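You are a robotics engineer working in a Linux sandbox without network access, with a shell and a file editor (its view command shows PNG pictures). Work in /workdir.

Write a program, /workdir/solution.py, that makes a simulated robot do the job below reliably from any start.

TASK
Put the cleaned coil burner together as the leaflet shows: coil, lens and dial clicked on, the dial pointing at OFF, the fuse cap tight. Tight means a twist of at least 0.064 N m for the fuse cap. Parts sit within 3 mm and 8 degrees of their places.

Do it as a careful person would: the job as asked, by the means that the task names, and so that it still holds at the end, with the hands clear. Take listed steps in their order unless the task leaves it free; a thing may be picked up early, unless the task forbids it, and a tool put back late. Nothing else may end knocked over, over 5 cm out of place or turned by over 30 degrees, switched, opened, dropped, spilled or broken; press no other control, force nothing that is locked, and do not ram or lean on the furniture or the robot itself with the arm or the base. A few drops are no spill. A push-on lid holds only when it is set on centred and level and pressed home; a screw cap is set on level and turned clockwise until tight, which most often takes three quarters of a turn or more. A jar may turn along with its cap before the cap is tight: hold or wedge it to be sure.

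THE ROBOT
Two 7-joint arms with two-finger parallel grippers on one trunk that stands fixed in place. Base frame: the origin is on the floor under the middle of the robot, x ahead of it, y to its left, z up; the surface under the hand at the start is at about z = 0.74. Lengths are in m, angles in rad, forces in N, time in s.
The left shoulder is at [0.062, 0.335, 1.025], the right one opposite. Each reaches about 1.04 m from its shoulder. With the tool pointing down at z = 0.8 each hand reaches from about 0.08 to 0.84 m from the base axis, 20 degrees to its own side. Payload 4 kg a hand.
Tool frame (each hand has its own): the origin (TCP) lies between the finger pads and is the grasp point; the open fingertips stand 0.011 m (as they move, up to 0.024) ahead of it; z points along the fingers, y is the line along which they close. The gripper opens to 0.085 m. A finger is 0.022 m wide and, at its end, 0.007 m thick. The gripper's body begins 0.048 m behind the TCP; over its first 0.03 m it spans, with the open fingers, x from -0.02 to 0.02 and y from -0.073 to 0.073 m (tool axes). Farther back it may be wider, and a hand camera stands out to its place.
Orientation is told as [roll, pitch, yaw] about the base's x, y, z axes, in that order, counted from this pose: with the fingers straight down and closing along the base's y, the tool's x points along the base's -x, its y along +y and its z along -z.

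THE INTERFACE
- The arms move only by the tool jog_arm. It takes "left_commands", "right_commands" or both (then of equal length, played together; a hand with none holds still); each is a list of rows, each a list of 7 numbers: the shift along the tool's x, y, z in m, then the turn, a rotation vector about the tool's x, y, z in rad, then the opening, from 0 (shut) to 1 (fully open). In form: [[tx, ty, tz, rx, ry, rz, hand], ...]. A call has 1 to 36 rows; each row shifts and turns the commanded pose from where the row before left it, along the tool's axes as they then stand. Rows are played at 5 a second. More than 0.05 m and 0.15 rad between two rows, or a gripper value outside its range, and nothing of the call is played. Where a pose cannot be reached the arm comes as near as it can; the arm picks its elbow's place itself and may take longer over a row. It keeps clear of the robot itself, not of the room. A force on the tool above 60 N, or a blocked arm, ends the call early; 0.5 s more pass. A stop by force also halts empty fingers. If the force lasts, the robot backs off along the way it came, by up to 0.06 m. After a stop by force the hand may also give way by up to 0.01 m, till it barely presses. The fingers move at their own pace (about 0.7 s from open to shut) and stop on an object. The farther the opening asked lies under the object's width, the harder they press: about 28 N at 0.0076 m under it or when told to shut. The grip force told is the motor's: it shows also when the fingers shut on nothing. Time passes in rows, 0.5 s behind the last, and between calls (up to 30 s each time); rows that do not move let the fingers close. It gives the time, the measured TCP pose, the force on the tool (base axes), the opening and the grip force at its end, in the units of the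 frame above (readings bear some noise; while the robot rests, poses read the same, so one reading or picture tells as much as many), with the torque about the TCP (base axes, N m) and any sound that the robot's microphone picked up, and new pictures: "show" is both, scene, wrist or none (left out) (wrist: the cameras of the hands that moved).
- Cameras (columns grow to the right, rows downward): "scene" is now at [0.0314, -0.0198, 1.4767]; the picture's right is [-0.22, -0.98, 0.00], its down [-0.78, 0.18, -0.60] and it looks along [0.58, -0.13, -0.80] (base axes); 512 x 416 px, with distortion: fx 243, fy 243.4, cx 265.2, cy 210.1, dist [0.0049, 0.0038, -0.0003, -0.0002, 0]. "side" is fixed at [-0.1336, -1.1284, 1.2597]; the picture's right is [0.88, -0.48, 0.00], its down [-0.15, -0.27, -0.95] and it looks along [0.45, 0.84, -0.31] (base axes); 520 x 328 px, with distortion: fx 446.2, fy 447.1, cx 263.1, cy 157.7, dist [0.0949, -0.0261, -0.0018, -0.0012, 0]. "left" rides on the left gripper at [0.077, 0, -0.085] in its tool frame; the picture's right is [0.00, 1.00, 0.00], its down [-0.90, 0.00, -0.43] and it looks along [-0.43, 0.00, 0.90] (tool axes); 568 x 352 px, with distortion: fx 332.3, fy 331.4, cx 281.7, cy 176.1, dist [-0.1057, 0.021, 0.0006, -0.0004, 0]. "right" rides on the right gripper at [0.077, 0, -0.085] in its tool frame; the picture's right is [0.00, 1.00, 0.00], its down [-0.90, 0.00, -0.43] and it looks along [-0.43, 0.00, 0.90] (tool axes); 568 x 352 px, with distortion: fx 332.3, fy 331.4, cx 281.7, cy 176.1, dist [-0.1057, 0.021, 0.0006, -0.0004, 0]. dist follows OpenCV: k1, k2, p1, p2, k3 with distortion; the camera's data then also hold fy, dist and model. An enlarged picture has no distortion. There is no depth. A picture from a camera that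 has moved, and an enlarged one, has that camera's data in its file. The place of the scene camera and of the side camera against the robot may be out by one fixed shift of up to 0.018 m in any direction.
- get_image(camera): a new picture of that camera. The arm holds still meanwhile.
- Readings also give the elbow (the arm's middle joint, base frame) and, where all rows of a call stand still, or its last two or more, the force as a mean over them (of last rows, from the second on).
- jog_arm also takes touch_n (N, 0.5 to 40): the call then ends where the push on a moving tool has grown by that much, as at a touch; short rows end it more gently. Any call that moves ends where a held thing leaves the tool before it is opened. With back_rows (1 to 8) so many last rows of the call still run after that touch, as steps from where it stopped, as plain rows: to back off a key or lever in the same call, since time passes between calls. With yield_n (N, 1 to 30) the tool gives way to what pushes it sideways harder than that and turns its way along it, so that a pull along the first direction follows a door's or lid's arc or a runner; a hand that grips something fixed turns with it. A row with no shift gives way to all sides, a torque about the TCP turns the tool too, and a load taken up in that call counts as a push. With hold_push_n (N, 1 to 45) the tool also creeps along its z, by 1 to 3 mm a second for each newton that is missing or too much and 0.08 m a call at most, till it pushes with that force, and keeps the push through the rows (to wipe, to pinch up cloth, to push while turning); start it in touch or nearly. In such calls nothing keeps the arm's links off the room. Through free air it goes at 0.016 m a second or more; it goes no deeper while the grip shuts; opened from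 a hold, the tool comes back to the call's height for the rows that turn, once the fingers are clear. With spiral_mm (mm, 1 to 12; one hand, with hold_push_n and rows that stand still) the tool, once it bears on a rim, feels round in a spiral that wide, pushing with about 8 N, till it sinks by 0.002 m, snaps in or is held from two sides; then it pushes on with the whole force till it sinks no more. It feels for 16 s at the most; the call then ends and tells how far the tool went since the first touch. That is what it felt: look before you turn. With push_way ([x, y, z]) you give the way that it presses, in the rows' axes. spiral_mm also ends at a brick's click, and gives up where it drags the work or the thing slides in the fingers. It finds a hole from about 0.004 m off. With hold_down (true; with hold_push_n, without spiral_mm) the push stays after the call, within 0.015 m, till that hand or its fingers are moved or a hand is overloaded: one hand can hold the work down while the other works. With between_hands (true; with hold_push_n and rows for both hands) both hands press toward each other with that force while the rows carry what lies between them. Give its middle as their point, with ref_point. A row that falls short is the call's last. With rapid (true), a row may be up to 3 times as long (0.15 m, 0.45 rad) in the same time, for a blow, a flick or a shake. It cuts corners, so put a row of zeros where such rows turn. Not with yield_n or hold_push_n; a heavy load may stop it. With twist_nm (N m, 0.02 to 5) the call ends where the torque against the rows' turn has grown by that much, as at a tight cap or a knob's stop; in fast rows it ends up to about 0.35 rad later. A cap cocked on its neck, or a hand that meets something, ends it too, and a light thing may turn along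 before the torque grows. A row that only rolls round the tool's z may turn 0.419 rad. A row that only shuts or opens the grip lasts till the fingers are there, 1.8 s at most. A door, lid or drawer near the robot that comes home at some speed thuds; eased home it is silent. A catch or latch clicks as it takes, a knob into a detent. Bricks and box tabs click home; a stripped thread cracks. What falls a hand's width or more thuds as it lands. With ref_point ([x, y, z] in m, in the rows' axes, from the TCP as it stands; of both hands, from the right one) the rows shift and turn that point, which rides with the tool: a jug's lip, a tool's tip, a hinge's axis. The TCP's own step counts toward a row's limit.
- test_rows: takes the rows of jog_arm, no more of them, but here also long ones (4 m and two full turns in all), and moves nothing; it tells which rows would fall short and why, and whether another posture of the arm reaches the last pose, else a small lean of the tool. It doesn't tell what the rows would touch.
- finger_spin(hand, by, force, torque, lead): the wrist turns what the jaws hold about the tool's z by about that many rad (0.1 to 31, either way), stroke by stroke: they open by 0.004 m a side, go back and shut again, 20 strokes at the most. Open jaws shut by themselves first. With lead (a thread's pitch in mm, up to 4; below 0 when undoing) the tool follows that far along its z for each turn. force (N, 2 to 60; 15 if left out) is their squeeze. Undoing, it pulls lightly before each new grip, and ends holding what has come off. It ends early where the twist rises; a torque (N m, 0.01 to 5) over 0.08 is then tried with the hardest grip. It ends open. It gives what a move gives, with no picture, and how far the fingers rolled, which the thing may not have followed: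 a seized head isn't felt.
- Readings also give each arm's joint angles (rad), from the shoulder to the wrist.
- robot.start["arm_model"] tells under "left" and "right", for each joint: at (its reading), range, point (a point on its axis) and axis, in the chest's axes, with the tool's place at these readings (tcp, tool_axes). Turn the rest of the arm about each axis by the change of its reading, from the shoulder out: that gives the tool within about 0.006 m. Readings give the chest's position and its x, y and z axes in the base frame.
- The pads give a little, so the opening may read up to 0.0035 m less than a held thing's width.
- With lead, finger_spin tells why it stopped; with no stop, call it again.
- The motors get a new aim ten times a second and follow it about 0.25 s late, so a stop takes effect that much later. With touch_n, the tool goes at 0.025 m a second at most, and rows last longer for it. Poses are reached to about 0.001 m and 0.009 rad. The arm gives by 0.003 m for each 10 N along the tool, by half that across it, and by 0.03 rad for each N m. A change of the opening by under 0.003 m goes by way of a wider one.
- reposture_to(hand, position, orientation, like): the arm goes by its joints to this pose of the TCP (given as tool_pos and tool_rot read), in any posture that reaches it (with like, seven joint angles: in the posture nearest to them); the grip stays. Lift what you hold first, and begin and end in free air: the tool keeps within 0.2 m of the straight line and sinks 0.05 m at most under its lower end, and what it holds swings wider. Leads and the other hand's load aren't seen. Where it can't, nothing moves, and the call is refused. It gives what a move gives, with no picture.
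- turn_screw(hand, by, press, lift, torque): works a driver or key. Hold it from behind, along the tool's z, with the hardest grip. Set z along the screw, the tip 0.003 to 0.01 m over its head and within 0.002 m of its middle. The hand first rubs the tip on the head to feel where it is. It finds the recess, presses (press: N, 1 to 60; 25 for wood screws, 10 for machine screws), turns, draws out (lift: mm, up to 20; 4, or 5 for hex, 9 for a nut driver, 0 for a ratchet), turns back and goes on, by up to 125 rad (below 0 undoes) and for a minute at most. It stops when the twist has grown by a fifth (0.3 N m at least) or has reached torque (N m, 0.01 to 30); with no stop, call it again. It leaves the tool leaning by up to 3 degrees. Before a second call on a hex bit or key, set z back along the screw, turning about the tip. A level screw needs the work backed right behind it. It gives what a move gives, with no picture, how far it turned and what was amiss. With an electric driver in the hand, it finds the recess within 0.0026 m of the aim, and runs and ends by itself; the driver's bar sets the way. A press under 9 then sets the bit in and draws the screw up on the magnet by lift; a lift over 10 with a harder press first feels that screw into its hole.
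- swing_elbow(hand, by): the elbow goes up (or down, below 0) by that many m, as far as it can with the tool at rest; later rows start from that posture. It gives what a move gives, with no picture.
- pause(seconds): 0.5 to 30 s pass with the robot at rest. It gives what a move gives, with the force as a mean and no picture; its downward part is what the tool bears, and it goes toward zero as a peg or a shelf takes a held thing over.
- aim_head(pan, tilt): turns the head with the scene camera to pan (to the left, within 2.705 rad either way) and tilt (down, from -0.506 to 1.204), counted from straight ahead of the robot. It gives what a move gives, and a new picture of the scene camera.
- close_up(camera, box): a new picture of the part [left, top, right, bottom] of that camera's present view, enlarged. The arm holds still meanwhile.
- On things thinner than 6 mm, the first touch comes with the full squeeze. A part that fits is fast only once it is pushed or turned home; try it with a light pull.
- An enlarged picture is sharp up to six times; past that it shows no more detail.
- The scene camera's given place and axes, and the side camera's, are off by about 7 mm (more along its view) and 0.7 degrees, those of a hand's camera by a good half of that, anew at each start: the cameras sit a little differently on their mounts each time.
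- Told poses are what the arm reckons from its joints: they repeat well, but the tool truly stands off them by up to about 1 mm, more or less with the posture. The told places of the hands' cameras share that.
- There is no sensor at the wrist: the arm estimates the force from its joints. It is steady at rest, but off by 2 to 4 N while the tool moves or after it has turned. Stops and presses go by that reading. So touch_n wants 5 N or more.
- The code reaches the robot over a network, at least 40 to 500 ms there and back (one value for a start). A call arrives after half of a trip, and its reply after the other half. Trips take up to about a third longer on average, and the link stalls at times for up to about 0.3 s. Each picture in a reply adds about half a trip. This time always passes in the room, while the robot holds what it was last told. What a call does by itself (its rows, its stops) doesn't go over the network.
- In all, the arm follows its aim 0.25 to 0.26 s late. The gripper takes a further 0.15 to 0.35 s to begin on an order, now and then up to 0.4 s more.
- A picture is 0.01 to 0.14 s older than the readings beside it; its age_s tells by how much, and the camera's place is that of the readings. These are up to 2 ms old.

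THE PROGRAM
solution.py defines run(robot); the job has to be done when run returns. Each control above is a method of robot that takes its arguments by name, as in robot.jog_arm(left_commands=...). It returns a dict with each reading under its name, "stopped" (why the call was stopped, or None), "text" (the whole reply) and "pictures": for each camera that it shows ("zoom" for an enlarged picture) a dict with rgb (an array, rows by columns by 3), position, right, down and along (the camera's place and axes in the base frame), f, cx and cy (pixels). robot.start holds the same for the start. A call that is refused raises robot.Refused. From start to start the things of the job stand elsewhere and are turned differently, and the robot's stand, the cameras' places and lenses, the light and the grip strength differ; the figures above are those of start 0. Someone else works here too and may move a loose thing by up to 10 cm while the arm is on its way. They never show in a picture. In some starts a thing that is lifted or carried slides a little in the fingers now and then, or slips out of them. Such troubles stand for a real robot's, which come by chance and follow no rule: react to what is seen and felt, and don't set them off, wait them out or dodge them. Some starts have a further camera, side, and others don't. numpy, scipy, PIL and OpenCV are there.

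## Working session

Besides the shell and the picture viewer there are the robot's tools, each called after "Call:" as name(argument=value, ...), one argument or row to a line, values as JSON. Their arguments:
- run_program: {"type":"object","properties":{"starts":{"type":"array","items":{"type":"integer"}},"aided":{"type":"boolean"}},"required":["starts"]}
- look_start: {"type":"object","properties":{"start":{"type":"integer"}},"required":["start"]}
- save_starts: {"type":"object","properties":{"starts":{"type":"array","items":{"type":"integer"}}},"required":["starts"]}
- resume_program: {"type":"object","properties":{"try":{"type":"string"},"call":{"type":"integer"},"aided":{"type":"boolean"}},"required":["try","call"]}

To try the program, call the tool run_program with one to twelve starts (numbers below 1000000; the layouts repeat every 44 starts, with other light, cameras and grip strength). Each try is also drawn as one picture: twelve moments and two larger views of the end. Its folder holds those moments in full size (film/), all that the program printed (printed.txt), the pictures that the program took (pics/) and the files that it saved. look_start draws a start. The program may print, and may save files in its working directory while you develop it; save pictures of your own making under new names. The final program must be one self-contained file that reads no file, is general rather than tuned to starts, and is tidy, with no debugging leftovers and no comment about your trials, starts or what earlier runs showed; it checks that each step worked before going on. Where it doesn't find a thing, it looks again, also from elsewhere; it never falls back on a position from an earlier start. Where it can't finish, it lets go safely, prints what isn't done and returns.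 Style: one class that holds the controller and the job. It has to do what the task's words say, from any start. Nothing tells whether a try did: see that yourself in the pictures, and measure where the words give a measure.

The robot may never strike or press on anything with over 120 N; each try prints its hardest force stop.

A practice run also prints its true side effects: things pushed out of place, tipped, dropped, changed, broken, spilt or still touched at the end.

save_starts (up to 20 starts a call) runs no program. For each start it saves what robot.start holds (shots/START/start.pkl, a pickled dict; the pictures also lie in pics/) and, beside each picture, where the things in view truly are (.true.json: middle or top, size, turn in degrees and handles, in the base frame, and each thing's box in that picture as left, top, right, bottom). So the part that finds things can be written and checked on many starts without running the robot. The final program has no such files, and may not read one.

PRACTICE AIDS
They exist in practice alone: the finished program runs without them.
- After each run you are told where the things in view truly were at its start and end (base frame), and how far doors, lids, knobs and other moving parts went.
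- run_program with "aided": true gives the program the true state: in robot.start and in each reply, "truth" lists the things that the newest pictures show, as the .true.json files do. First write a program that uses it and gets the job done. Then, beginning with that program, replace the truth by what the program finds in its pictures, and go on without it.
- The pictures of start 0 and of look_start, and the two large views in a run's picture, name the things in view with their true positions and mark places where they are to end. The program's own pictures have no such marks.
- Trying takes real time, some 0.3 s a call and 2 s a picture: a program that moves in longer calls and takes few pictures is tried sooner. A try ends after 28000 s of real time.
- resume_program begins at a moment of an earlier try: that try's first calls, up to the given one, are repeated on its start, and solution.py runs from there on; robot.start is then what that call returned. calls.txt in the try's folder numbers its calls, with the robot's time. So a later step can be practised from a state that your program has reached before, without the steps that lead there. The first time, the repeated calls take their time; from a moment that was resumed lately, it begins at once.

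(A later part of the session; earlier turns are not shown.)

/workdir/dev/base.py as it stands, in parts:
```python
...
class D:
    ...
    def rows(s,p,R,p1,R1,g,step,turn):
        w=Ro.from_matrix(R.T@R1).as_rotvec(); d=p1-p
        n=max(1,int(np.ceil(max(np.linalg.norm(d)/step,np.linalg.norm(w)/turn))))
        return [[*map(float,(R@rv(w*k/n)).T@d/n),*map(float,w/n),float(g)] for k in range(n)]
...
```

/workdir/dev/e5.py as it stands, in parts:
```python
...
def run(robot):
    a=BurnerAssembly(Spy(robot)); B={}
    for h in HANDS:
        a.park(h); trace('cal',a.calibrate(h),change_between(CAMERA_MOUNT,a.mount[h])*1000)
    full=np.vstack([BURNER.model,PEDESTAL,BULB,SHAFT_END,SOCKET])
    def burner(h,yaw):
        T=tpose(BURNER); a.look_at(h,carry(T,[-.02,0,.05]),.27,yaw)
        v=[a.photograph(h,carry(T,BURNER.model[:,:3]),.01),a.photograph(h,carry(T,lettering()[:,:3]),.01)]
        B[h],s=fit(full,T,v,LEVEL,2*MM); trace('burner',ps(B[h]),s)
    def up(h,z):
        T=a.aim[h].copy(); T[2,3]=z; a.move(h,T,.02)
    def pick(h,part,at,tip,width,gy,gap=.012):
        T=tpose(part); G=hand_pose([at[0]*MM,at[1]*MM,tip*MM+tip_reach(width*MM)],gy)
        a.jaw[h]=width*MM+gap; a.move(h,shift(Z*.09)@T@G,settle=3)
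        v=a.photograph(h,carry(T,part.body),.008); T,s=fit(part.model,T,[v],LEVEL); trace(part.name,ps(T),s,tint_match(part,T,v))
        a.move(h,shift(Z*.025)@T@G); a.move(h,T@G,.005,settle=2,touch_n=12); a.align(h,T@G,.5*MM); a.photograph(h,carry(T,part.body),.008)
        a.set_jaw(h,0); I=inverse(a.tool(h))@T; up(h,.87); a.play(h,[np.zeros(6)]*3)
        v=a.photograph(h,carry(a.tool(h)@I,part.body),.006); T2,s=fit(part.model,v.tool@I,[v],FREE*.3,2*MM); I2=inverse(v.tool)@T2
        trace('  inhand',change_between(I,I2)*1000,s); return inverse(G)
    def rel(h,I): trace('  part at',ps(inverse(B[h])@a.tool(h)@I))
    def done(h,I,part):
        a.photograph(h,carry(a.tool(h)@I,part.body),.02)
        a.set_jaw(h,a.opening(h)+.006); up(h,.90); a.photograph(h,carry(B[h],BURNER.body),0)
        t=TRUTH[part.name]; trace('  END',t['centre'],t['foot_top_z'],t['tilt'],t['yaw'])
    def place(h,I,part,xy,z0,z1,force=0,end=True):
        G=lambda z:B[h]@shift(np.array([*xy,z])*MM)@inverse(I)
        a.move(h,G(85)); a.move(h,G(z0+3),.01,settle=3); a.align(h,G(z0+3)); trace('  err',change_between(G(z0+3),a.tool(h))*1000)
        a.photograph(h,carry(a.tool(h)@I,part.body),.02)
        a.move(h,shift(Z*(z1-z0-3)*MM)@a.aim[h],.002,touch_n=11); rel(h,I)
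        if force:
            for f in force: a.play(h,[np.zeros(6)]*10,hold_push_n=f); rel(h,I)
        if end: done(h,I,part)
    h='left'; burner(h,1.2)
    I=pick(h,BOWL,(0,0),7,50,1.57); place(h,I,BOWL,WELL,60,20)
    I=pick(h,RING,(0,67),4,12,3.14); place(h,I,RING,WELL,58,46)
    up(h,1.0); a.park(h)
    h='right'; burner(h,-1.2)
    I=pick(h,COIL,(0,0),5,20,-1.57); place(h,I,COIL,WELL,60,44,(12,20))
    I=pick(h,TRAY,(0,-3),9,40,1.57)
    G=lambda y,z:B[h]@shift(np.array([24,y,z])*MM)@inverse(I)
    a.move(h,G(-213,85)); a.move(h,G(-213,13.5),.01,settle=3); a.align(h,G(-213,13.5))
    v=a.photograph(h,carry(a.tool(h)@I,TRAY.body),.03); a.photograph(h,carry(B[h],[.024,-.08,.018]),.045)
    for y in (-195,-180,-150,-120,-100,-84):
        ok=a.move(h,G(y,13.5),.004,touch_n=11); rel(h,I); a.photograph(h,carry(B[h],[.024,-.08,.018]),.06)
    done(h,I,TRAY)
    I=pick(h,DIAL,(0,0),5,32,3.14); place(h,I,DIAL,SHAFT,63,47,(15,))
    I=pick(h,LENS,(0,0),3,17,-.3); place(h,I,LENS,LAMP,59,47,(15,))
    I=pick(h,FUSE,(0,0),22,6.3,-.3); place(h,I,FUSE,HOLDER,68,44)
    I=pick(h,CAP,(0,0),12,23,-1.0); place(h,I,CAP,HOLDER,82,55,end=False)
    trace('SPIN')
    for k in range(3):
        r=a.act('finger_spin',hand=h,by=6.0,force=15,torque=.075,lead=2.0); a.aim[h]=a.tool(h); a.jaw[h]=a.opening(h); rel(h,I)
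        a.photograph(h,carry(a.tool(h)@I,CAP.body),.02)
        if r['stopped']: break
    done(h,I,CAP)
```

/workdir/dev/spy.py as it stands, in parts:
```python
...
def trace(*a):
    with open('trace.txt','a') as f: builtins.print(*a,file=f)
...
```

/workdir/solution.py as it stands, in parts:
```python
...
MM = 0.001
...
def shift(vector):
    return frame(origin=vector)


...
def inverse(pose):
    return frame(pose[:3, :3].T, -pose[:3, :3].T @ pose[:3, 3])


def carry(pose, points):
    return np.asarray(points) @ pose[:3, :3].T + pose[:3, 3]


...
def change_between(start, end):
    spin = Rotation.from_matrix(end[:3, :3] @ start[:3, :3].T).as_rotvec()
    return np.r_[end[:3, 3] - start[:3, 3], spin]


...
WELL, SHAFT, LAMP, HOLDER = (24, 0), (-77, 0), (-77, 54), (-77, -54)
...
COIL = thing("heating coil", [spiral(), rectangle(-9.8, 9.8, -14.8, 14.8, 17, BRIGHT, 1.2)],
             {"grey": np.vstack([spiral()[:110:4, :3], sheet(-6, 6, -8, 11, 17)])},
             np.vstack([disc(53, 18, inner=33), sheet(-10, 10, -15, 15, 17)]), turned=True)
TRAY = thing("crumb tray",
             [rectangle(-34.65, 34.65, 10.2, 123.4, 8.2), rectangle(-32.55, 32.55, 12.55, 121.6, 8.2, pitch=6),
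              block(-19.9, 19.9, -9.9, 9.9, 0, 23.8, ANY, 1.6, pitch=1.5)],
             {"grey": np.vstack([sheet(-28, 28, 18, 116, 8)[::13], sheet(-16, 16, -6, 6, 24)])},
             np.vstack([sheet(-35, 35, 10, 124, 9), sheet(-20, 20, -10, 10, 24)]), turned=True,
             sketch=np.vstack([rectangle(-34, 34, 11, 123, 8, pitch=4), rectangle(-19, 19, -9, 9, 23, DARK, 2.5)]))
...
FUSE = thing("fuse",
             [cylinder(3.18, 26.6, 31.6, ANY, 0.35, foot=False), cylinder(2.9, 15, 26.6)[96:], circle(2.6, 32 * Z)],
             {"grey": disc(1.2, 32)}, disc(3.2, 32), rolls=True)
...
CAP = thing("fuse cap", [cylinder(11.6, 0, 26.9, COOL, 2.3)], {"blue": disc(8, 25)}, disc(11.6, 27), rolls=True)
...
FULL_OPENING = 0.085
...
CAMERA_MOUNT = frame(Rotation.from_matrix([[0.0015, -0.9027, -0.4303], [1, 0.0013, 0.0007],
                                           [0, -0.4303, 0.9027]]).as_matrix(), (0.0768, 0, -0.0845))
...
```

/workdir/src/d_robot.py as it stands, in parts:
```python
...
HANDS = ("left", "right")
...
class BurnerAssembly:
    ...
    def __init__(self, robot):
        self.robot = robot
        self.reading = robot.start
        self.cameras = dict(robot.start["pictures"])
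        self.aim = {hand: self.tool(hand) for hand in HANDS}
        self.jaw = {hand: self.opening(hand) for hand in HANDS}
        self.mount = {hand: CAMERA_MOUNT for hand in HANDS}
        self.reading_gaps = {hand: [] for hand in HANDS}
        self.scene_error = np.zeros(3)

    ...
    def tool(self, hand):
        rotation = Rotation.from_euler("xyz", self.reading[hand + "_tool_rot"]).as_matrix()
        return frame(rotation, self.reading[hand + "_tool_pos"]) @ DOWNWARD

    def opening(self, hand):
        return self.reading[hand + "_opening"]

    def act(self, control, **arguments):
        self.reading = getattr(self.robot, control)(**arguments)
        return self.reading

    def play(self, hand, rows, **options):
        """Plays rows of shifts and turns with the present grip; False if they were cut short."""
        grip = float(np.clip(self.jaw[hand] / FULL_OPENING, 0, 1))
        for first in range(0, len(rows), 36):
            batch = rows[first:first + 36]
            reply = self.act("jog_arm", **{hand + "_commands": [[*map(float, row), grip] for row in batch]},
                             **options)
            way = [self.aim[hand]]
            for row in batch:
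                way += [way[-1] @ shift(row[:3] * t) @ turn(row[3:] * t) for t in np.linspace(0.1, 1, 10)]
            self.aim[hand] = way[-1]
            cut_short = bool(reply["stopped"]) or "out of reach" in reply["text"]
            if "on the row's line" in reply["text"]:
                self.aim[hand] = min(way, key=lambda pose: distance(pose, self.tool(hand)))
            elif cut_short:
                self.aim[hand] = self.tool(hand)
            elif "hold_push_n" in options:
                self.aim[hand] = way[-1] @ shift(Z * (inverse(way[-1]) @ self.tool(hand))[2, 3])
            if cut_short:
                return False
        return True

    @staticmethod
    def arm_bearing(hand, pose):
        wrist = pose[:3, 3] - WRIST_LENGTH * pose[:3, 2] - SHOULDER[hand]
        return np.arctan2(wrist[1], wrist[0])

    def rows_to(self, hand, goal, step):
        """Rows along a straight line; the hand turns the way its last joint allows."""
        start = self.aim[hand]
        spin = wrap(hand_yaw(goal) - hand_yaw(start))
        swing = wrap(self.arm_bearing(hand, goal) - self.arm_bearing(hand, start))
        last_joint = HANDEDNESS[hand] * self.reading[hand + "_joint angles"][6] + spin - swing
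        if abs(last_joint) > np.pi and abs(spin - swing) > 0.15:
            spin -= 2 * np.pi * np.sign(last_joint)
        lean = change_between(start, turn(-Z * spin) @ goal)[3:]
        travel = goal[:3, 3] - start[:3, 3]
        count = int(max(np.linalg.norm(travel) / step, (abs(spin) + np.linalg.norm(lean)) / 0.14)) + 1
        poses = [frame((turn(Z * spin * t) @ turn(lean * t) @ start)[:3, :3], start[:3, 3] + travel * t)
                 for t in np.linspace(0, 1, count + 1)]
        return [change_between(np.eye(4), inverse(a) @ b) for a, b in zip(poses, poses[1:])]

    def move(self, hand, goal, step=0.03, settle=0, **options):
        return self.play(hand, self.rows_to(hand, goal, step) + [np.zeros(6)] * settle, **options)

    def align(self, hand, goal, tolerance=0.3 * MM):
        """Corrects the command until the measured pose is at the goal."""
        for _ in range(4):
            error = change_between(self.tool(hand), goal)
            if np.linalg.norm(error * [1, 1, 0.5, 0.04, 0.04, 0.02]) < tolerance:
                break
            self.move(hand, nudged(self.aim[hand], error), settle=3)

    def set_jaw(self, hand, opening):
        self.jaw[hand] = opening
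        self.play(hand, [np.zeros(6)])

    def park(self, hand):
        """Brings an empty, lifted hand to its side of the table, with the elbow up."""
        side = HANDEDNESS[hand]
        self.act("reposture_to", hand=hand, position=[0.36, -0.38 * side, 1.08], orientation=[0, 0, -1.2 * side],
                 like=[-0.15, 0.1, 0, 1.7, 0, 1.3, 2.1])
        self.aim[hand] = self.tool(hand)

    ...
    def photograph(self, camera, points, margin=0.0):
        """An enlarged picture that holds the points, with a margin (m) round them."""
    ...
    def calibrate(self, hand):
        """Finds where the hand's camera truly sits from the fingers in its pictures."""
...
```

View /workdir/runs/007_start0/film.png

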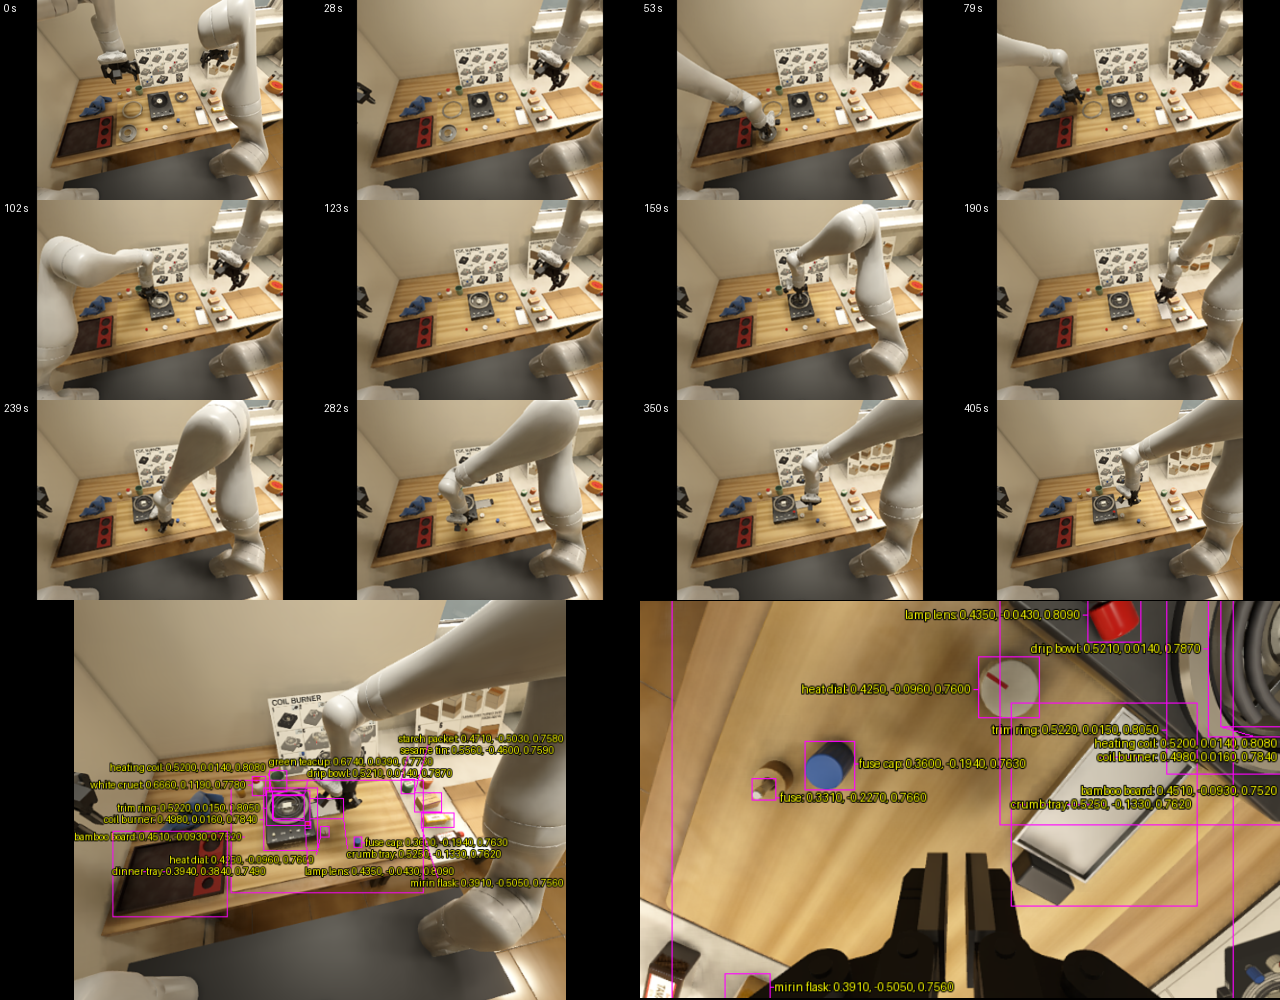

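```bash
cd /workdir && grep -v "close_up" runs/007_start0/trace.txt | sed -n '12,30p;74,90p;105,123p' | grep -v TRUTH | sed 's/ q \[[^]]*\]//' | cut -c1-170; grep -v "close_up" runs/007_start0/trace.txt | sed -n '222,240p' | grep -v TRUTH | sed 's/ q \[[^]]*\]//' | cut -c1-170
```

```text
drip bowl [346.8 138.1 750.3 h0.0 t0.0] 0.9863146438965431 1.0
18 pick t41.9 l [346.0, 137.3, 802.0] [0.005, -0.002, 1.565] F [-1.1, -0.5, 0.8] Mz 0.32 o 0.0619 0.0  
19 pick t44.5 l [345.7, 137.9, 777.1] [0.003, -0.002, 1.565] F [0.8, -1.3, -0.8] Mz 0.08 o 0.0619 0.2 {'touch_n': 12} 
20 align<pick t46.3 l [347.0, 137.4, 778.1] [0.003, 0.0, 1.574] F [0.6, -0.3, -0.5] Mz 0.15 o 0.0619 0.0  
21 align<pick t48.1 l [347.1, 138.4, 777.9] [0.003, 0.0, 1.574] F [0.3, -0.2, -0.4] Mz 0.15 o 0.0619 0.0  
22 align<pick t49.8 l [346.7, 137.9, 778.8] [-0.005, 0.002, 1.566] F [0.9, -0.1, -0.7] Mz 0.1 o 0.0619 0.2  
24 set_jaw<pick t52.6 l [346.8, 137.9, 778.8] [-0.007, 0.002, 1.567] F [0.9, 0.0, -0.3] Mz 0.09 o 0.0498 28.6  
25 up<pick t54.5 l [346.0, 137.9, 869.1] [-0.007, 0.002, 1.565] F [2.0, 0.0, -0.6] Mz -0.06 o 0.0498 27.8  
26 pick t56.1 l [346.0, 137.9, 868.7] [-0.007, 0.002, 1.567] F [1.5, 0.1, -0.3] Mz -0.08 o 0.0498 27.5  
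  inhand [ 0.3184 -0.1458  0.2613  1.2424 -1.1933  0.012 ] 0.9550158218711826
28 place t59.9 l [524.8, -96.5, 860.9] [0.0, -0.003, 1.567] F [-1.2, 0.6, -0.9] Mz 0.1 o 0.0498 27.8  
29 place t62.1 l [524.9, -96.7, 839.2] [0.0, -0.002, 1.567] F [1.1, -0.3, -1.6] Mz 0.11 o 0.0498 27.5  
30 align<place t63.8 l [525.7, -95.9, 841.0] [0.0, -0.002, 1.567] F [1.6, 0.0, -2.0] Mz 0.1 o 0.0498 27.8  
  err [-0.0905 -0.0069 -0.2434  1.3367 -0.0939 -1.2526]
  inhand [-0.0978 -0.2574  0.1463 -1.7839  2.6781 19.5496] 0.759656652360515
73 place t145.8 r [525.5, -95.8, 863.7] [0.005, -0.007, -1.572] F [1.2, 1.4, -1.3] Mz -0.18 o 0.0201 27.5  
74 place t148.0 r [525.4, -95.5, 842.0] [0.006, -0.006, -1.569] F [-0.4, 2.2, 0.0] Mz -0.19 o 0.0201 27.2  
75 align<place t149.7 r [525.6, -95.3, 842.2] [0.0, 0.005, -1.578] F [-0.8, 1.1, -0.5] Mz -0.26 o 0.0201 27.1  
76 align<place t151.4 r [525.6, -95.4, 842.8] [-0.004, -0.003, -1.569] F [1.3, 0.5, -2.5] Mz -0.21 o 0.0201 27.8  
77 align<place t153.2 r [525.0, -95.1, 841.5] [0.004, 0.002, -1.576] F [0.1, 0.9, -1.8] Mz -0.15 o 0.0201 27.8  
78 align<place t155.0 r [525.4, -95.0, 843.0] [0.004, 0.002, -1.576] F [-0.9, 1.5, -2.6] Mz -0.23 o 0.0201 28.5  
  err [ 0.0697  0.3282  0.6571  2.2746 -3.1724 -3.5891]
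80 place t158.9 r [525.8, -95.2, 827.7] [0.004, 0.002, -1.574] F [2.4, -0.3, 1.3] Mz 0.13 o 0.0201 27.8 {'touch_n': 11} ['heard: snap', "stopped in row 10 (right hand): T
  part at [24.5 0.2 48.4 h-0.1 t0.2]
81 place t162.0 r [525.8, -95.2, 827.7] [0.004, 0.002, -1.574] F [0.5, -3.0, 11.3] Mz 0.22 o 0.0201 27.4 {'hold_push_n': 12} 
  part at [24.5 0.2 48.4 h-0.1 t0.2]
82 place t164.9 r [525.8, -95.2, 827.7] [0.007, 0.002, -1.574] F [-2.4, -4.0, 19.7] Mz 0.22 o 0.0201 28.2 {'hold_push_n': 20} 
  part at [24.6 0.2 48.4 h-0.1 t0.4]
  inhand [ -0.2468   0.1004   0.1421  -8.2372  34.1688 -11.1381] 0.7261275868370848
99  t193.8 r [524.8, -311.9, 857.1] [-0.004, 0.005, 1.569] F [-2.2, -1.8, -1.0] Mz -0.21 o 0.0399 27.9  
100  t197.1 r [524.5, -311.8, 785.6] [-0.002, 0.004, 1.571] F [-2.5, 0.2, 0.8] Mz 0.08 o 0.0399 28.3  
101 align t198.8 r [525.5, -311.0, 794.5] [-0.004, -0.003, 1.562] F [-2.4, 0.2, -1.4] Mz -0.04 o 0.0399 28.0  
102 align t200.6 r [524.5, -311.4, 795.8] [0.003, 0.002, 1.567] F [-2.0, -0.7, 0.3] Mz -0.09 o 0.0399 27.9  
103 align t202.4 r [525.4, -311.7, 795.6] [0.003, 0.002, 1.567] F [-2.1, -1.1, -0.1] Mz -0.04 o 0.0399 27.6  
104 align t204.1 r [524.4, -310.7, 795.1] [-0.007, -0.004, 1.567] F [-1.3, -2.4, -0.5] Mz -0.1 o 0.0399 28.0  
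107  t207.4 r [525.4, -298.5, 785.6] [-0.007, 0.005, 1.565] F [1.2, -6.2, 0.9] Mz 0.24 o 0.0399 28.3 {'touch_n': 11} 
  part at [24.7 -200.3 3.8 h-0.1 t0.4]
167 place t311.3 r [424.5, -39.4, 839.4] [0.005, -0.005, -0.304] F [-1.4, 0.0, 2.4] Mz 0.07 o 0.0167 27.8 {'touch_n': 11} ["stopped in row 4 (right hand): TOUCH"]
  part at [-76.8 55.8 62.1 h-0.1 t0.4]
168 place t314.4 r [425.9, -39.7, 838.4] [0.007, -0.009, -0.305] F [-0.6, -3.1, 15.7] Mz 0.11 o 0.0163 27.7 {'hold_push_n': 15} 
  part at [-75.3 55.5 61.1 h-0.1 t0.6]
170 set_jaw<done<place t317.8 r [425.7, -39.9, 838.9] [0.007, -0.009, -0.305] F [-1.1, 0.8, 0.4] Mz 0.11 o 0.0228 0.0  
171 up<done<place t319.5 r [422.4, -41.7, 892.4] [0.004, -0.004, -0.305] F [-2.1, 0.9, 1.3] Mz 0.2 o 0.0228 0.0  
  END [0.435, -0.043, 0.809] [0.798, 0.819] 90 68.0
173 pick t323.2 r [338.6, -220.8, 870.3] [0.04, -0.017, -0.304] F [-1.3, -0.4, -0.3] Mz 0.14 o 0.0186 0.2  
fuse [330.8 -227.1 750.6 h0.0 t0.0] 0.8875 1.0
175 pick t325.6 r [340.7, -218.8, 806.6] [0.04, -0.016, -0.305] F [-0.7, 0.6, 3.4] Mz 0.19 o 0.0186 0.1  
176 pick t327.0 r [341.2, -217.9, 806.7] [0.038, -0.017, -0.304] F [-1.0, -1.6, 0.3] Mz -0.04 o 0.0186 0.1 {'touch_n': 12} ["stopped in row 3 (right hand): TOUCH"]
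177 align<pick t329.3 r [331.8, -228.0, 798.4] [0.0, -0.005, -0.304] F [1.8, -2.6, 5.0] Mz -0.02 o 0.0217 0.7  
178 align<pick t331.0 r [330.3, -226.3, 796.3] [0.002, -0.002, -0.297] F [0.3, -1.5, 6.3] Mz 0.07 o 0.022 0.7  
179 align<pick t332.9 r [330.4, -227.0, 796.4] [0.002, 0.0, -0.297] F [-2.7, 0.7, 5.9] Mz 0.06 o 0.022 0.2  
180 align<pick t334.6 r [330.6, -226.7, 796.6] [0.002, 0.0, -0.297] F [-2.4, 0.3, 5.6] Mz 0.08 o 0.0217 0.0  
```

```bash
cd /workdir && grep "TRUTH crumb" runs/007_start0/trace.txt | head -5; python3 - <<'E'
s=open('src/d_robot.py').read()
a=s.index("    def play("); b=s.index("    @staticmethod")
s=s[:a]+'''    def play(self, hand, rows, **options):
        """Plays rows of shifts and turns with the present grip; False if they were cut short."""
        grip = float(np.clip(self.jaw[hand] / FULL_OPENING, 0, 1))
        for first in range(0, len(rows), 36):
            batch = [[*map(float, row), grip] for row in rows[first:first + 36]]
            reply = self.act("jog_arm", **{hand + "_commands": batch}, **options)
            if reply["stopped"] or "out of reach" in reply["text"]:
                return False
        return True

'''+s[b:]
s=s.replace("        self.aim = {hand: self.tool(hand) for hand in HANDS}\n","").replace("        self.aim[hand] = self.tool(hand)\n","").replace("start = self.aim[hand]","start = self.tool(hand)")
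a=s.index("    def align("); b=s.index("    def set_jaw")
s=s[:a]+'''    def align(self, hand, goal, tolerance=0.7 * MM):
        """Corrects the command until the measured pose is at the goal."""
        for _ in range(3):
            error = change_between(self.tool(hand), goal)
            if np.linalg.norm(error * [1, 1, 0.5, 0.04, 0.04, 0.02]) < tolerance:
                break
            self.move(hand, goal, settle=2)

'''+s[b:]
open('src/d_robot.py','w').write(s)
s=open('dev/e5.py').read()
s=s.replace('a.aim[h].copy()','a.tool(h)').replace('a.aim[h]=a.tool(h); ','').replace('a.aim[h]','a.tool(h)')
s=s.replace("""    for h in HANDS:
        a.park(h); trace('cal',a.calibrate(h),change_between(CAMERA_MOUNT,a.mount[h])*1000)""","""    V=int(os.getcwd().split('start')[-1])//44%3 if 'start' in os.getcwd() else 0
    trace('variant',V,os.getcwd())
    for h in HANDS: a.park(h)
    trace('cal',a.calibrate(h),change_between(CAMERA_MOUNT,a.mount[h])*1000)""")
a=s.index("    h='left'; burner"); b=s.index("    h='right'; burner")
s=s[:a]+s[b:]
s=s.replace("    I=pick(h,COIL,(0,0),5,20,-1.57); place(h,I,COIL,WELL,60,44,(12,20))\n","").replace("return inverse(G)","return I2")
a=s.index("    I=pick(h,TRAY")
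s=s[:a]+'''    I=pick(h,FUSE,(0,0),22,6.3,-1.0); place(h,I,FUSE,HOLDER,68,44)
    I=pick(h,CAP,(0,0),12,23,-1.57); place(h,I,CAP,HOLDER,82,55,end=False)
    trace('SPIN')
    for k in range(3):
        r=a.act('finger_spin',hand=h,by=6.0,**[dict(force=15,torque=.075,lead=2.0),dict(force=15,torque=.1,lead=3.0),dict(force=8,torque=.08,lead=1.5)][V]); a.jaw[h]=a.opening(h); rel(h,I)
        a.photograph(h,carry(a.tool(h)@I,CAP.body),.02)
    done(h,I,CAP); burner(h,-1.2)
    I=pick(h,TRAY,(0,-3),9,40,1.57)
    G=lambda y,z:B[h]@shift(np.array([24,y,z])*MM)@inverse(I)
    z=[13.5,14.5,12.5][V]
    a.move(h,G(-213,85)); a.move(h,G(-213,z),.01,settle=3); a.align(h,G(-213,z)); rel(h,I)
    v=a.photograph(h,carry(a.tool(h)@I,TRAY.body),.03); a.photograph(h,carry(B[h],[.024,-.08,.018]),.045)
    for y in (-195,-170,-130,-100,-89):
        ok=a.move(h,G(y,z),.005,touch_n=11); rel(h,I); a.photograph(h,carry(B[h],[.024,-.08,.018]),.06)
    done(h,I,TRAY)
'''
open('dev/e6.py','w').write(s)
E
cat src/[abcd]_*.py dev/spy.py dev/e6.py > solution.py
```

```text
      TRUTH crumb tray [0.372, -0.359, 0.841] -6.0 0 [0.829, 0.853]
      TRUTH crumb tray [0.525, -0.253, 0.837] -90.0 1 [0.824, 0.85]
      TRUTH crumb tray [0.524, -0.253, 0.766] -90.0 1 [0.753, 0.779]
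      TRUTH crumb tray [0.526, -0.252, 0.775] -90.0 0 [0.763, 0.787]
      TRUTH crumb tray [0.524, -0.252, 0.776] -90.0 1 [0.763, 0.789]
```

Call:
run_program(
  starts=[0,44,88],
  aided=true,
)

```text
start 0: the program ran to its end; ended at 233 s after 86 calls; force stops 0; side effects: none; picture: runs/008_start0/film.png
truly, at the start (base frame, m): drip bowl middle [0.347, 0.138, 0.759], turned 119.0 degrees; trim ring middle [0.521, 0.104, 0.755], turned -90.0 degrees; crumb tray middle [0.372, -0.36, 0.762], turned -6.0 degrees; heating coil middle [0.554, -0.272, 0.76], turned -54.0 degrees; heat dial middle [0.333, -0.096, 0.76], turned -35.0 degrees; lamp lens middle [0.347, 0.022, 0.757], turned -14.0 degrees; fuse cap middle [0.364, -0.192, 0.763], turned -70.0 degrees; sesame tin middle [0.556, -0.46, 0.759], turned -82.0 degrees; starch packet middle [0.471, -0.503, 0.758], turned -85.0 degrees; ginger tin middle [0.561, -0.54, 0.76], turned -102.0 degrees; mirin flask middle [0.391, -0.505, 0.756], turned -94.0 degrees; coil burner middle [0.502, -0.096, 0.784], turned -90.0 degrees; tamari flask middle [0.316, -0.505, 0.756], turned -87.0 degrees; bamboo board middle [0.451, -0.096, 0.752], turned -90.0 degrees; brown carton left top flap middle [0.496, -0.675, 0.748], turned to 0.0 degrees (shut 90.0, open 0.0); white cruet middle [0.666, 0.119, 0.778], turned -50.0 degrees
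truly, at the end (base frame, m): drip bowl middle [0.347, 0.138, 0.759], turned 119.0 degrees; trim ring middle [0.521, 0.104, 0.755], turned -90.0 degrees; crumb tray middle [0.376, -0.361, 0.762], turned -5.0 degrees; heating coil middle [0.554, -0.272, 0.76], turned -54.0 degrees; heat dial middle [0.333, -0.096, 0.76], turned -35.0 degrees; lamp lens middle [0.347, 0.022, 0.757], turned -14.0 degrees; fuse cap middle [0.423, -0.149, 0.823], turned -27.0 degrees; coil burner middle [0.5, -0.095, 0.784], turned -91.0 degrees; bamboo board middle [0.451, -0.096, 0.752], turned -90.0 degrees; burner leaflet middle [0.818, -0.186, 0.873], turned -90.0 degrees; green teacup middle [0.674, 0.039, 0.773], turned -90.0 degrees; sesame tin middle [0.556, -0.46, 0.759], turned -82.0 degrees; dinner tray middle [0.394, 0.384, 0.749], turned -90.0 degrees; starch packet middle [0.471, -0.503, 0.758], turned -85.0 degrees; white cruet middle [0.666, 0.119, 0.778], turned -50.0 degrees; mirin flask middle [0.391, -0.505, 0.756], turned -94.0 degrees
truly, parts that move: brown carton left top flap turns from 90 (shut) to 0 (open) degrees: 0 at the start, 0 to 0 on the way, 0 at the end; brown carton left wall turns from 90 (shut) to 0 (open) degrees: 2 at the start, 2 to 2 on the way, 2 at the end; brown carton left bottom flap turns from 90 (shut) to 0 (open) degrees: 0 at the start, 0 to 0 on the way, 0 at the end

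start 44: the program ran to its end; ended at 208 s after 89 calls; force stops 0; side effects: none; picture: runs/008_start44/film.png
truly, at the start (base frame, m): drip bowl middle [0.347, 0.138, 0.759], turned 119.0 degrees; trim ring middle [0.521, 0.104, 0.755], turned -90.0 degrees; fuse middle [0.331, -0.231, 0.766], turned -90.0 degrees; crumb tray middle [0.372, -0.36, 0.762], turned -6.0 degrees; heating coil middle [0.554, -0.272, 0.76], turned -54.0 degrees; heat dial middle [0.333, -0.096, 0.76], turned -35.0 degrees; lamp lens middle [0.347, 0.022, 0.757], turned -14.0 degrees; fuse cap middle [0.364, -0.192, 0.763], turned -70.0 degrees; white cruet middle [0.666, 0.119, 0.778], turned -50.0 degrees; green teacup middle [0.674, 0.039, 0.773], turned -90.0 degrees; yellow shaker middle [0.661, 0.189, 0.766], turned -90.0 degrees; coil burner middle [0.502, -0.096, 0.784], turned -90.0 degrees; sesame tin middle [0.556, -0.46, 0.759], turned -82.0 degrees; starch packet middle [0.471, -0.503, 0.758], turned -85.0 degrees; mirin flask middle [0.391, -0.505, 0.756], turned -94.0 degrees; bamboo board middle [0.451, -0.096, 0.752], turned -90.0 degrees
truly, at the end (base frame, m): drip bowl middle [0.347, 0.138, 0.759], turned 119.0 degrees; trim ring middle [0.52, 0.127, 0.755], turned -91.0 degrees; fuse middle [0.422, -0.082, 0.816], turned -89.0 degrees; crumb tray middle [0.523, -0.173, 0.772], turned -89.0 degrees; heating coil middle [0.555, -0.271, 0.76], turned -55.0 degrees; heat dial middle [0.333, -0.096, 0.76], turned -35.0 degrees; lamp lens middle [0.347, 0.022, 0.757], turned -14.0 degrees; fuse cap middle [0.422, -0.082, 0.823], turned -26.0 degrees; bamboo board middle [0.451, -0.096, 0.752], turned -90.0 degrees; coil burner middle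 [0.498, -0.026, 0.784], turned -89.0 degrees; sesame tin middle [0.556, -0.46, 0.759], turned -82.0 degrees; burner leaflet middle [0.818, -0.186, 0.873], turned -90.0 degrees; starch packet middle [0.471, -0.503, 0.758], turned -85.0 degrees; mirin flask middle [0.391, -0.505, 0.756], turned -94.0 degrees; dinner tray middle [0.394, 0.384, 0.749], turned -90.0 degrees; green teacup middle [0.674, 0.039, 0.773], turned -90.0 degrees
truly, parts that move: brown carton left top flap turns from 90 (shut) to 0 (open) degrees: 0 at the start, 0 to 0 on the way, 0 at the end; brown carton left wall turns from 90 (shut) to 0 (open) degrees: 2 at the start, 2 to 2 on the way, 2 at the end

start 88: the program ran to its end; ended at 208 s after 90 calls; force stops 0; side effects: none; picture: runs/008_start88/film.png
truly, at the start (base frame, m): drip bowl middle [0.347, 0.138, 0.759], turned 119.0 degrees; trim ring middle [0.521, 0.104, 0.755], turned -90.0 degrees; fuse middle [0.331, -0.231, 0.766], turned -90.0 degrees; crumb tray middle [0.372, -0.36, 0.762], turned -6.0 degrees; heating coil middle [0.554, -0.272, 0.76], turned -54.0 degrees; heat dial middle [0.333, -0.096, 0.76], turned -35.0 degrees; lamp lens middle [0.347, 0.022, 0.757], turned -14.0 degrees; fuse cap middle [0.364, -0.192, 0.763], turned -70.0 degrees; starch packet middle [0.471, -0.503, 0.758], turned -85.0 degrees; sesame tin middle [0.556, -0.46, 0.759], turned -82.0 degrees; mirin flask middle [0.391, -0.505, 0.756], turned -94.0 degrees; ginger tin middle [0.561, -0.54, 0.76], turned -102.0 degrees; coil burner middle [0.502, -0.096, 0.784], turned -90.0 degrees; tamari flask middle [0.316, -0.505, 0.756], turned -87.0 degrees; white cruet middle [0.666, 0.119, 0.778], turned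 -50.0 degrees; bamboo board middle [0.451, -0.096, 0.752], turned -90.0 degrees
truly, at the end (base frame, m): drip bowl middle [0.347, 0.138, 0.759], turned 119.0 degrees; trim ring middle [0.521, 0.104, 0.755], turned -90.0 degrees; fuse middle [0.425, -0.111, 0.816], turned -83.0 degrees; crumb tray middle [0.528, -0.203, 0.775], turned -91.0 degrees; heating coil middle [0.556, -0.271, 0.76], turned -54.0 degrees; heat dial middle [0.333, -0.096, 0.76], turned -35.0 degrees; lamp lens middle [0.347, 0.022, 0.757], turned -14.0 degrees; fuse cap middle [0.425, -0.11, 0.823], turned -27.0 degrees; sesame tin middle [0.556, -0.46, 0.759], turned -82.0 degrees; bamboo board middle [0.451, -0.096, 0.752], turned -90.0 degrees; coil burner middle [0.502, -0.057, 0.784], turned -90.0 degrees; starch packet middle [0.471, -0.503, 0.758], turned -85.0 degrees; burner leaflet middle [0.818, -0.186, 0.873], turned -90.0 degrees; mirin flask middle [0.391, -0.505, 0.756], turned -94.0 degrees; ginger tin middle [0.561, -0.54, 0.76], turned -102.0 degrees; dinner tray middle [0.394, 0.384, 0.749], turned -90.0 degrees
truly, parts that move: brown carton left wall turns from 90 (shut) to 0 (open) degrees: 2 at the start, 2 to 2 on the way, 2 at the end
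```

```bash
cd /workdir; for s in 0 44 88; do echo == $s; grep -v "close_up" runs/008_start$s/trace.txt | awk '/SPIN/{f=1} f' | sed 's/ q \[[^]]*\]//' | cut -c1-420 | sed -n 1,13p; done
```

```text
== 0
SPIN
      TRUTH fuse [0.422, -0.148, 0.816] -69.0 0 [0.8, 0.832]
      TRUTH fuse cap [0.423, -0.148, 0.825] -59.0 0 [0.812, 0.839]
47  t110.0 r [424.7, -148.4, 847.2] [0.009, 0.0, 1.854] F [2.3, 0.2, 1.1] Mz -0.14 o 0.0346 0.0 {'by': 6.0, 'force': 15, 'torque': 0.075, 'lead': 2.0} ['fingers rolled: 6.004', 'strokes: 3']
  part at [-77.2 -53.2 61.2 h-163.8 t0.9]
      TRUTH fuse cap [0.423, -0.148, 0.824] -43.0 0 [0.81, 0.837]
49  t143.3 r [422.8, -148.0, 846.3] [0.009, -0.003, 2.135] F [1.5, 1.1, -0.2] Mz -0.05 o 0.0346 0.1 {'by': 6.0, 'force': 15, 'torque': 0.075, 'lead': 2.0} ['fingers rolled: 6.004', 'strokes: 4']
  part at [-79.3 -52.9 60.3 h-147.7 t1.0]
      TRUTH fuse cap [0.423, -0.149, 0.823] -27.0 0 [0.809, 0.836]
51  t176.0 r [422.8, -147.7, 845.3] [0.023, -0.004, 2.414] F [3.5, -1.2, 0.9] Mz 0.09 o 0.0346 0.1 {'by': 6.0, 'force': 15, 'torque': 0.075, 'lead': 2.0} ['fingers rolled: 6.004', 'strokes: 4']
  part at [-79.7 -53.2 59.3 h-131.7 t1.7]
54 set_jaw<done t178.9 r [422.8, -147.6, 845.4] [0.023, -0.004, 2.414] F [3.4, -1.1, 1.1] Mz 0.11 o 0.0403 0.0  
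55 up<done t180.4 r [422.2, -148.3, 899.9] [0.023, -0.003, 2.412] F [2.2, -0.1, -0.5] Mz -0.09 o 0.0403 0.1  
== 44
SPIN
      TRUTH fuse cap [0.425, -0.15, 0.825] -57.0 0 [0.812, 0.839]
45  t92.7 r [424.5, -151.1, 847.9] [-0.007, 0.0, 1.852] F [0.1, 0.3, 0.4] Mz 0.01 o 0.0343 0.0 {'by': 6.0, 'force': 15, 'torque': 0.1, 'lead': 3.0} ['fingers rolled: 6.004', 'strokes: 3']
  part at [-76.4 -54.2 61.6 h-163.9 t0.6]
      TRUTH fuse cap [0.425, -0.15, 0.824] -43.0 0 [0.81, 0.837]
47  t125.0 r [424.3, -151.0, 847.7] [-0.018, -0.004, 2.131] F [0.4, 2.0, -0.2] Mz -0.19 o 0.0343 0.0 {'by': 6.0, 'force': 15, 'torque': 0.1, 'lead': 3.0} ['fingers rolled: 6.004', 'strokes: 4']
  part at [-76.5 -53.7 61.4 h-147.9 t1.3]
      TRUTH fuse cap [0.425, -0.15, 0.823] -27.0 0 [0.809, 0.836]
49  t158.0 r [424.2, -151.0, 847.1] [-0.021, 0.002, 2.417] F [0.8, 1.0, -1.2] Mz 0.19 o 0.0343 0.1 {'by': 6.0, 'force': 15, 'torque': 0.1, 'lead': 3.0} ['fingers rolled: 6.004', 'strokes: 4']
  part at [-76.5 -53.7 60.8 h-131.5 t1.4]
52 set_jaw<done t159.7 r [424.2, -151.0, 847.2] [-0.021, 0.002, 2.417] F [1.1, 1.1, -0.9] Mz 0.19 o 0.0403 0.0  
53 up<done t160.9 r [424.1, -150.8, 900.6] [-0.023, 0.004, 2.417] F [0.0, 1.0, -1.6] Mz -0.02 o 0.0403 0.0  
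  END [0.425, -0.15, 0.823] [0.809, 0.836] 0 -27.0
== 88
SPIN
      TRUTH fuse cap [0.425, -0.15, 0.825] -58.0 0 [0.812, 0.839]
45  t93.1 r [424.2, -151.0, 847.9] [-0.009, 0.0, 1.848] F [0.6, 0.6, -0.1] Mz -0.1 o 0.0344 0.0 {'by': 6.0, 'force': 8, 'torque': 0.08, 'lead': 1.5} ['fingers rolled: 6.004', 'strokes: 3']
  part at [-77.8 -53.3 62.8 h-163.9 t0.5]
      TRUTH fuse cap [0.425, -0.15, 0.824] -43.0 0 [0.81, 0.837]
47  t124.8 r [423.7, -149.9, 847.3] [-0.016, -0.002, 2.134] F [1.4, 0.4, 0.9] Mz 0.0 o 0.0344 0.1 {'by': 6.0, 'force': 8, 'torque': 0.08, 'lead': 1.5} ['fingers rolled: 6.004', 'strokes: 4']
  part at [-78.4 -52.0 62.2 h-147.5 t0.9]
      TRUTH fuse cap [0.425, -0.15, 0.823] -27.0 0 [0.809, 0.836]
49  t156.7 r [423.8, -151.1, 847.1] [-0.031, -0.005, 2.414] F [-0.2, 2.2, 0.4] Mz 0.0 o 0.0344 0.0 {'by': 6.0, 'force': 8, 'torque': 0.08, 'lead': 1.5} ['fingers rolled: 6.004', 'strokes: 4']
  part at [-78.3 -52.8 62.0 h-131.5 t1.8]
52 set_jaw<done t158.6 r [423.8, -151.1, 847.0] [-0.031, -0.005, 2.414] F [-0.4, 1.6, 0.6] Mz -0.01 o 0.0403 0.1  
53 up<done t159.9 r [423.4, -151.3, 899.8] [-0.031, -0.005, 2.414] F [0.1, 0.8, -0.8] Mz -0.01 o 0.0403 0.0  
  END [0.425, -0.15, 0.823] [0.809, 0.836] 0 -27.0
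```

```bash
cd /workdir && for s in 0 44 88; do echo == $s; grep -v "close_up" runs/008_start$s/trace.txt | awk '/^crumb/{f=1} f' | sed 's/ q \[[^]]*\]//' | grep -v "TRUTH fuse\|TRUTH trim" | cut -c1-190 | if [ $s = 0 ]; then head -12; else awk '/inhand/{f=1} f' | grep -v "align\|done"; fi; done
```

```text
== 0
crumb tray [428.8 -364.5 749.9 h84.2 t0.0] 0.8186583008766174 1.0
62 pick t195.2 r [432.1, -364.6, 805.9] [0.0, 0.0, 3.037] F [0.4, -1.4, 0.6] Mz 0.2 o 0.0524 0.1  
63 pick t197.6 r [431.7, -364.6, 781.7] [0.0, 0.002, 3.048] F [0.4, 2.6, 0.2] Mz -0.03 o 0.0524 0.1 {'touch_n': 12} 
65 set_jaw<pick t200.7 r [431.9, -364.6, 782.1] [0.0, 0.002, 3.048] F [1.5, 1.8, -0.3] Mz -0.08 o 0.0399 28.0  
      TRUTH crumb tray [0.376, -0.361, 0.762] -5.0 0 [0.75, 0.774]
66 up<pick t203.2 r [431.3, -365.0, 870.4] [-0.002, 0.007, 3.047] F [0.7, 2.8, 2.5] Mz -0.33 o 0.0 21.6  ['stopped in row 5 (right hand): the held thing left the tool; the commanded pose is 
67 pick t204.7 r [431.3, -365.1, 870.4] [-0.002, 0.007, 3.047] F [0.5, 1.9, 1.6] Mz -0.32 o 0.0 21.4  
  inhand [  0.3834  -0.2303   0.395  -16.6064  -1.6824  -6.8577] 0.36128123317446026
69  t208.6 r [520.4, -310.7, 867.8] [-0.012, 0.009, 1.557] F [-0.7, 1.5, 1.3] Mz -0.28 o 0.0 21.1  
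70  t211.7 r [521.1, -310.6, 796.3] [-0.021, 0.002, 1.56] F [0.9, 1.6, 0.6] Mz -0.18 o 0.0 21.9  
  part at [24.6 -212.7 13.5 h0.0 t0.3]
73  t215.0 r [520.9, -293.2, 796.4] [-0.021, 0.002, 1.56] F [0.2, -0.2, -1.4] Mz -0.14 o 0.0 21.1 {'touch_n': 11} 
== 44
  inhand [ -1.0666  -0.0051   0.4907   0.4899 -28.5804   1.1031] 0.7086720896803814
      TRUTH crumb tray [0.526, -0.254, 0.842] -90.0 6 [0.823, 0.861]
69  t186.3 r [525.8, -312.6, 867.0] [0.0, 0.031, 1.578] F [-0.8, 0.8, -0.6] Mz -0.33 o 0.0399 44.5  
      TRUTH crumb tray [0.525, -0.254, 0.779] -89.0 2 [0.765, 0.794]
      TRUTH heating coil [0.554, -0.272, 0.76] -54.0 2 [0.748, 0.772]
70  t189.3 r [525.0, -314.1, 800.3] [-0.009, 0.018, 1.58] F [-2.3, 0.1, 9.1] Mz -0.07 o 0.0399 44.2  
  part at [24.9 -213.2 16.1 h-0.3 t0.5]
      TRUTH crumb tray [0.527, -0.243, 0.78] -90.0 2 [0.766, 0.795]
76  t195.1 r [526.7, -302.0, 797.5] [-0.007, 0.047, 1.571] F [0.4, -13.5, 20.3] Mz -0.09 o 0.0399 44.5 {'touch_n': 11} 
  part at [25.7 -202.9 16.3 h-0.4 t0.9]
      TRUTH crumb tray [0.527, -0.209, 0.781] -90.0 2 [0.766, 0.796]
      TRUTH coil burner [0.501, -0.062, 0.784] -90.0 0 [0.75, 0.818]
78  t197.4 r [526.8, -268.4, 797.5] [0.005, 0.043, 1.578] F [0.0, -10.7, 23.7] Mz -0.19 o 0.0399 44.5 {'touch_n': 11} 
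  part at [25.4 -169.2 16.3 h-0.1 t0.7]
      TRUTH crumb tray [0.522, -0.182, 0.777] -89.0 1 [0.764, 0.791]
      TRUTH heating coil [0.553, -0.269, 0.763] -55.0 11 [0.742, 0.783]
      TRUTH coil burner [0.498, -0.034, 0.784] -89.0 0 [0.75, 0.818]
80  t199.7 r [522.8, -241.1, 793.8] [0.011, 0.03, 1.587] F [-1.0, 0.9, 2.0] Mz -0.08 o 0.0399 44.9 {'touch_n': 11} ["stopped in row 7 (right hand): TOUCH"]
  part at [21.2 -141.5 12.7 h0.4 t0.7]
      TRUTH crumb tray [0.524, -0.178, 0.777] -89.0 1 [0.764, 0.791]
      TRUTH coil burner [0.498, -0.029, 0.784] -89.0 0 [0.75, 0.818]
82  t201.5 r [524.4, -237.7, 794.1] [0.009, 0.038, 1.586] F [-2.2, 0.7, -1.5] Mz 0.12 o 0.0399 44.3 {'touch_n': 11} ["stopped in row 4 (right hand): TOUCH"]
  part at [22.8 -138.3 12.9 h0.4 t0.7]
      TRUTH crumb tray [0.523, -0.174, 0.777] -89.0 1 [0.764, 0.791]
      TRUTH coil burner [0.498, -0.026, 0.784] -89.0 0 [0.75, 0.818]
84  t203.3 r [523.8, -233.7, 793.9] [0.007, 0.037, 1.59] F [1.9, -1.1, 1.5] Mz -0.1 o 0.0399 44.1 {'touch_n': 11} ["stopped in row 4 (right hand): TOUCH"]
  part at [22.3 -134.3 12.7 h0.6 t0.5]
      TRUTH crumb tray [0.523, -0.173, 0.772] -89.0 8 [0.75, 0.795]
      TRUTH heating coil [0.555, -0.271, 0.76] -55.0 0 [0.75, 0.769]
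  END [0.523, -0.173, 0.772] [0.75, 0.795] 8 -89.0
== 88
  inhand [ -1.0377   0.1819   0.0814   2.8313 -21.3438   4.8729] 0.7339449541284404
      TRUTH crumb tray [0.526, -0.253, 0.846] -90.0 1 [0.833, 0.86]
70  t186.4 r [525.1, -313.1, 865.2] [0.005, 0.021, 1.566] F [-0.2, 1.8, 0.1] Mz 0.06 o 0.04 42.4  
      TRUTH crumb tray [0.526, -0.253, 0.78] -90.0 0 [0.767, 0.792]
71  t189.2 r [525.4, -312.7, 797.6] [-0.005, 0.012, 1.571] F [-1.8, 2.0, 8.2] Mz 0.11 o 0.04 42.8  
      TRUTH crumb tray [0.526, -0.255, 0.782] -90.0 5 [0.764, 0.8]
      TRUTH heating coil [0.554, -0.273, 0.761] -54.0 5 [0.745, 0.777]
  part at [24.1 -214.7 13.2 h0.1 t0.1]
      TRUTH crumb tray [0.528, -0.244, 0.783] -91.0 5 [0.764, 0.801]
77  t195.5 r [527.5, -303.0, 795.4] [-0.003, 0.044, 1.56] F [-3.5, -1.5, 1.6] Mz -0.06 o 0.04 42.4 {'touch_n': 11} ["stopped in row 4 (right hand): TOUCH"]
  part at [26.7 -203.9 14.6 h-0.4 t1.2]
      TRUTH crumb tray [0.528, -0.224, 0.784] -90.0 5 [0.765, 0.802]
      TRUTH coil burner [0.502, -0.073, 0.784] -90.0 0 [0.75, 0.818]
79  t197.9 r [526.9, -283.6, 795.9] [-0.007, 0.035, 1.562] F [0.9, 2.6, 2.5] Mz 0.02 o 0.04 42.6 {'touch_n': 11} ["stopped in row 7 (right hand): TOUCH"]
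  part at [26.1 -184.2 15.2 h-0.3 t0.9]
      TRUTH crumb tray [0.528, -0.221, 0.785] -91.0 6 [0.765, 0.804]
81  t199.7 r [527.2, -280.1, 796.0] [-0.002, 0.024, 1.561] F [-1.0, -0.4, 2.2] Mz 0.19 o 0.04 43.0 {'touch_n': 11} ["stopped in row 4 (right hand): TOUCH"]
  part at [26.3 -180.4 15.3 h-0.3 t0.3]
      TRUTH coil burner [0.502, -0.068, 0.784] -90.0 0 [0.75, 0.818]
83  t201.4 r [527.0, -279.6, 796.4] [0.0, 0.03, 1.562] F [1.6, 0.1, -0.3] Mz -0.03 o 0.04 42.5 {'touch_n': 11} ["stopped in row 4 (right hand): TOUCH"]
  part at [26.0 -180.1 15.7 h-0.3 t0.4]
      TRUTH crumb tray [0.528, -0.207, 0.786] -90.0 6 [0.766, 0.805]
      TRUTH coil burner [0.502, -0.057, 0.784] -90.0 0 [0.75, 0.818]
85  t203.6 r [527.3, -265.9, 797.2] [-0.005, 0.03, 1.564] F [-1.5, 0.3, 1.2] Mz -0.07 o 0.04 42.1 {'touch_n': 11} ["stopped in row 5 (right hand): TOUCH"]
  part at [26.4 -166.4 16.5 h-0.2 t0.6]
      TRUTH crumb tray [0.528, -0.203, 0.775] -91.0 10 [0.75, 0.801]
      TRUTH heating coil [0.556, -0.271, 0.76] -54.0 0 [0.75, 0.769]
  END [0.528, -0.203, 0.775] [0.75, 0.801] 10 -91.0
```

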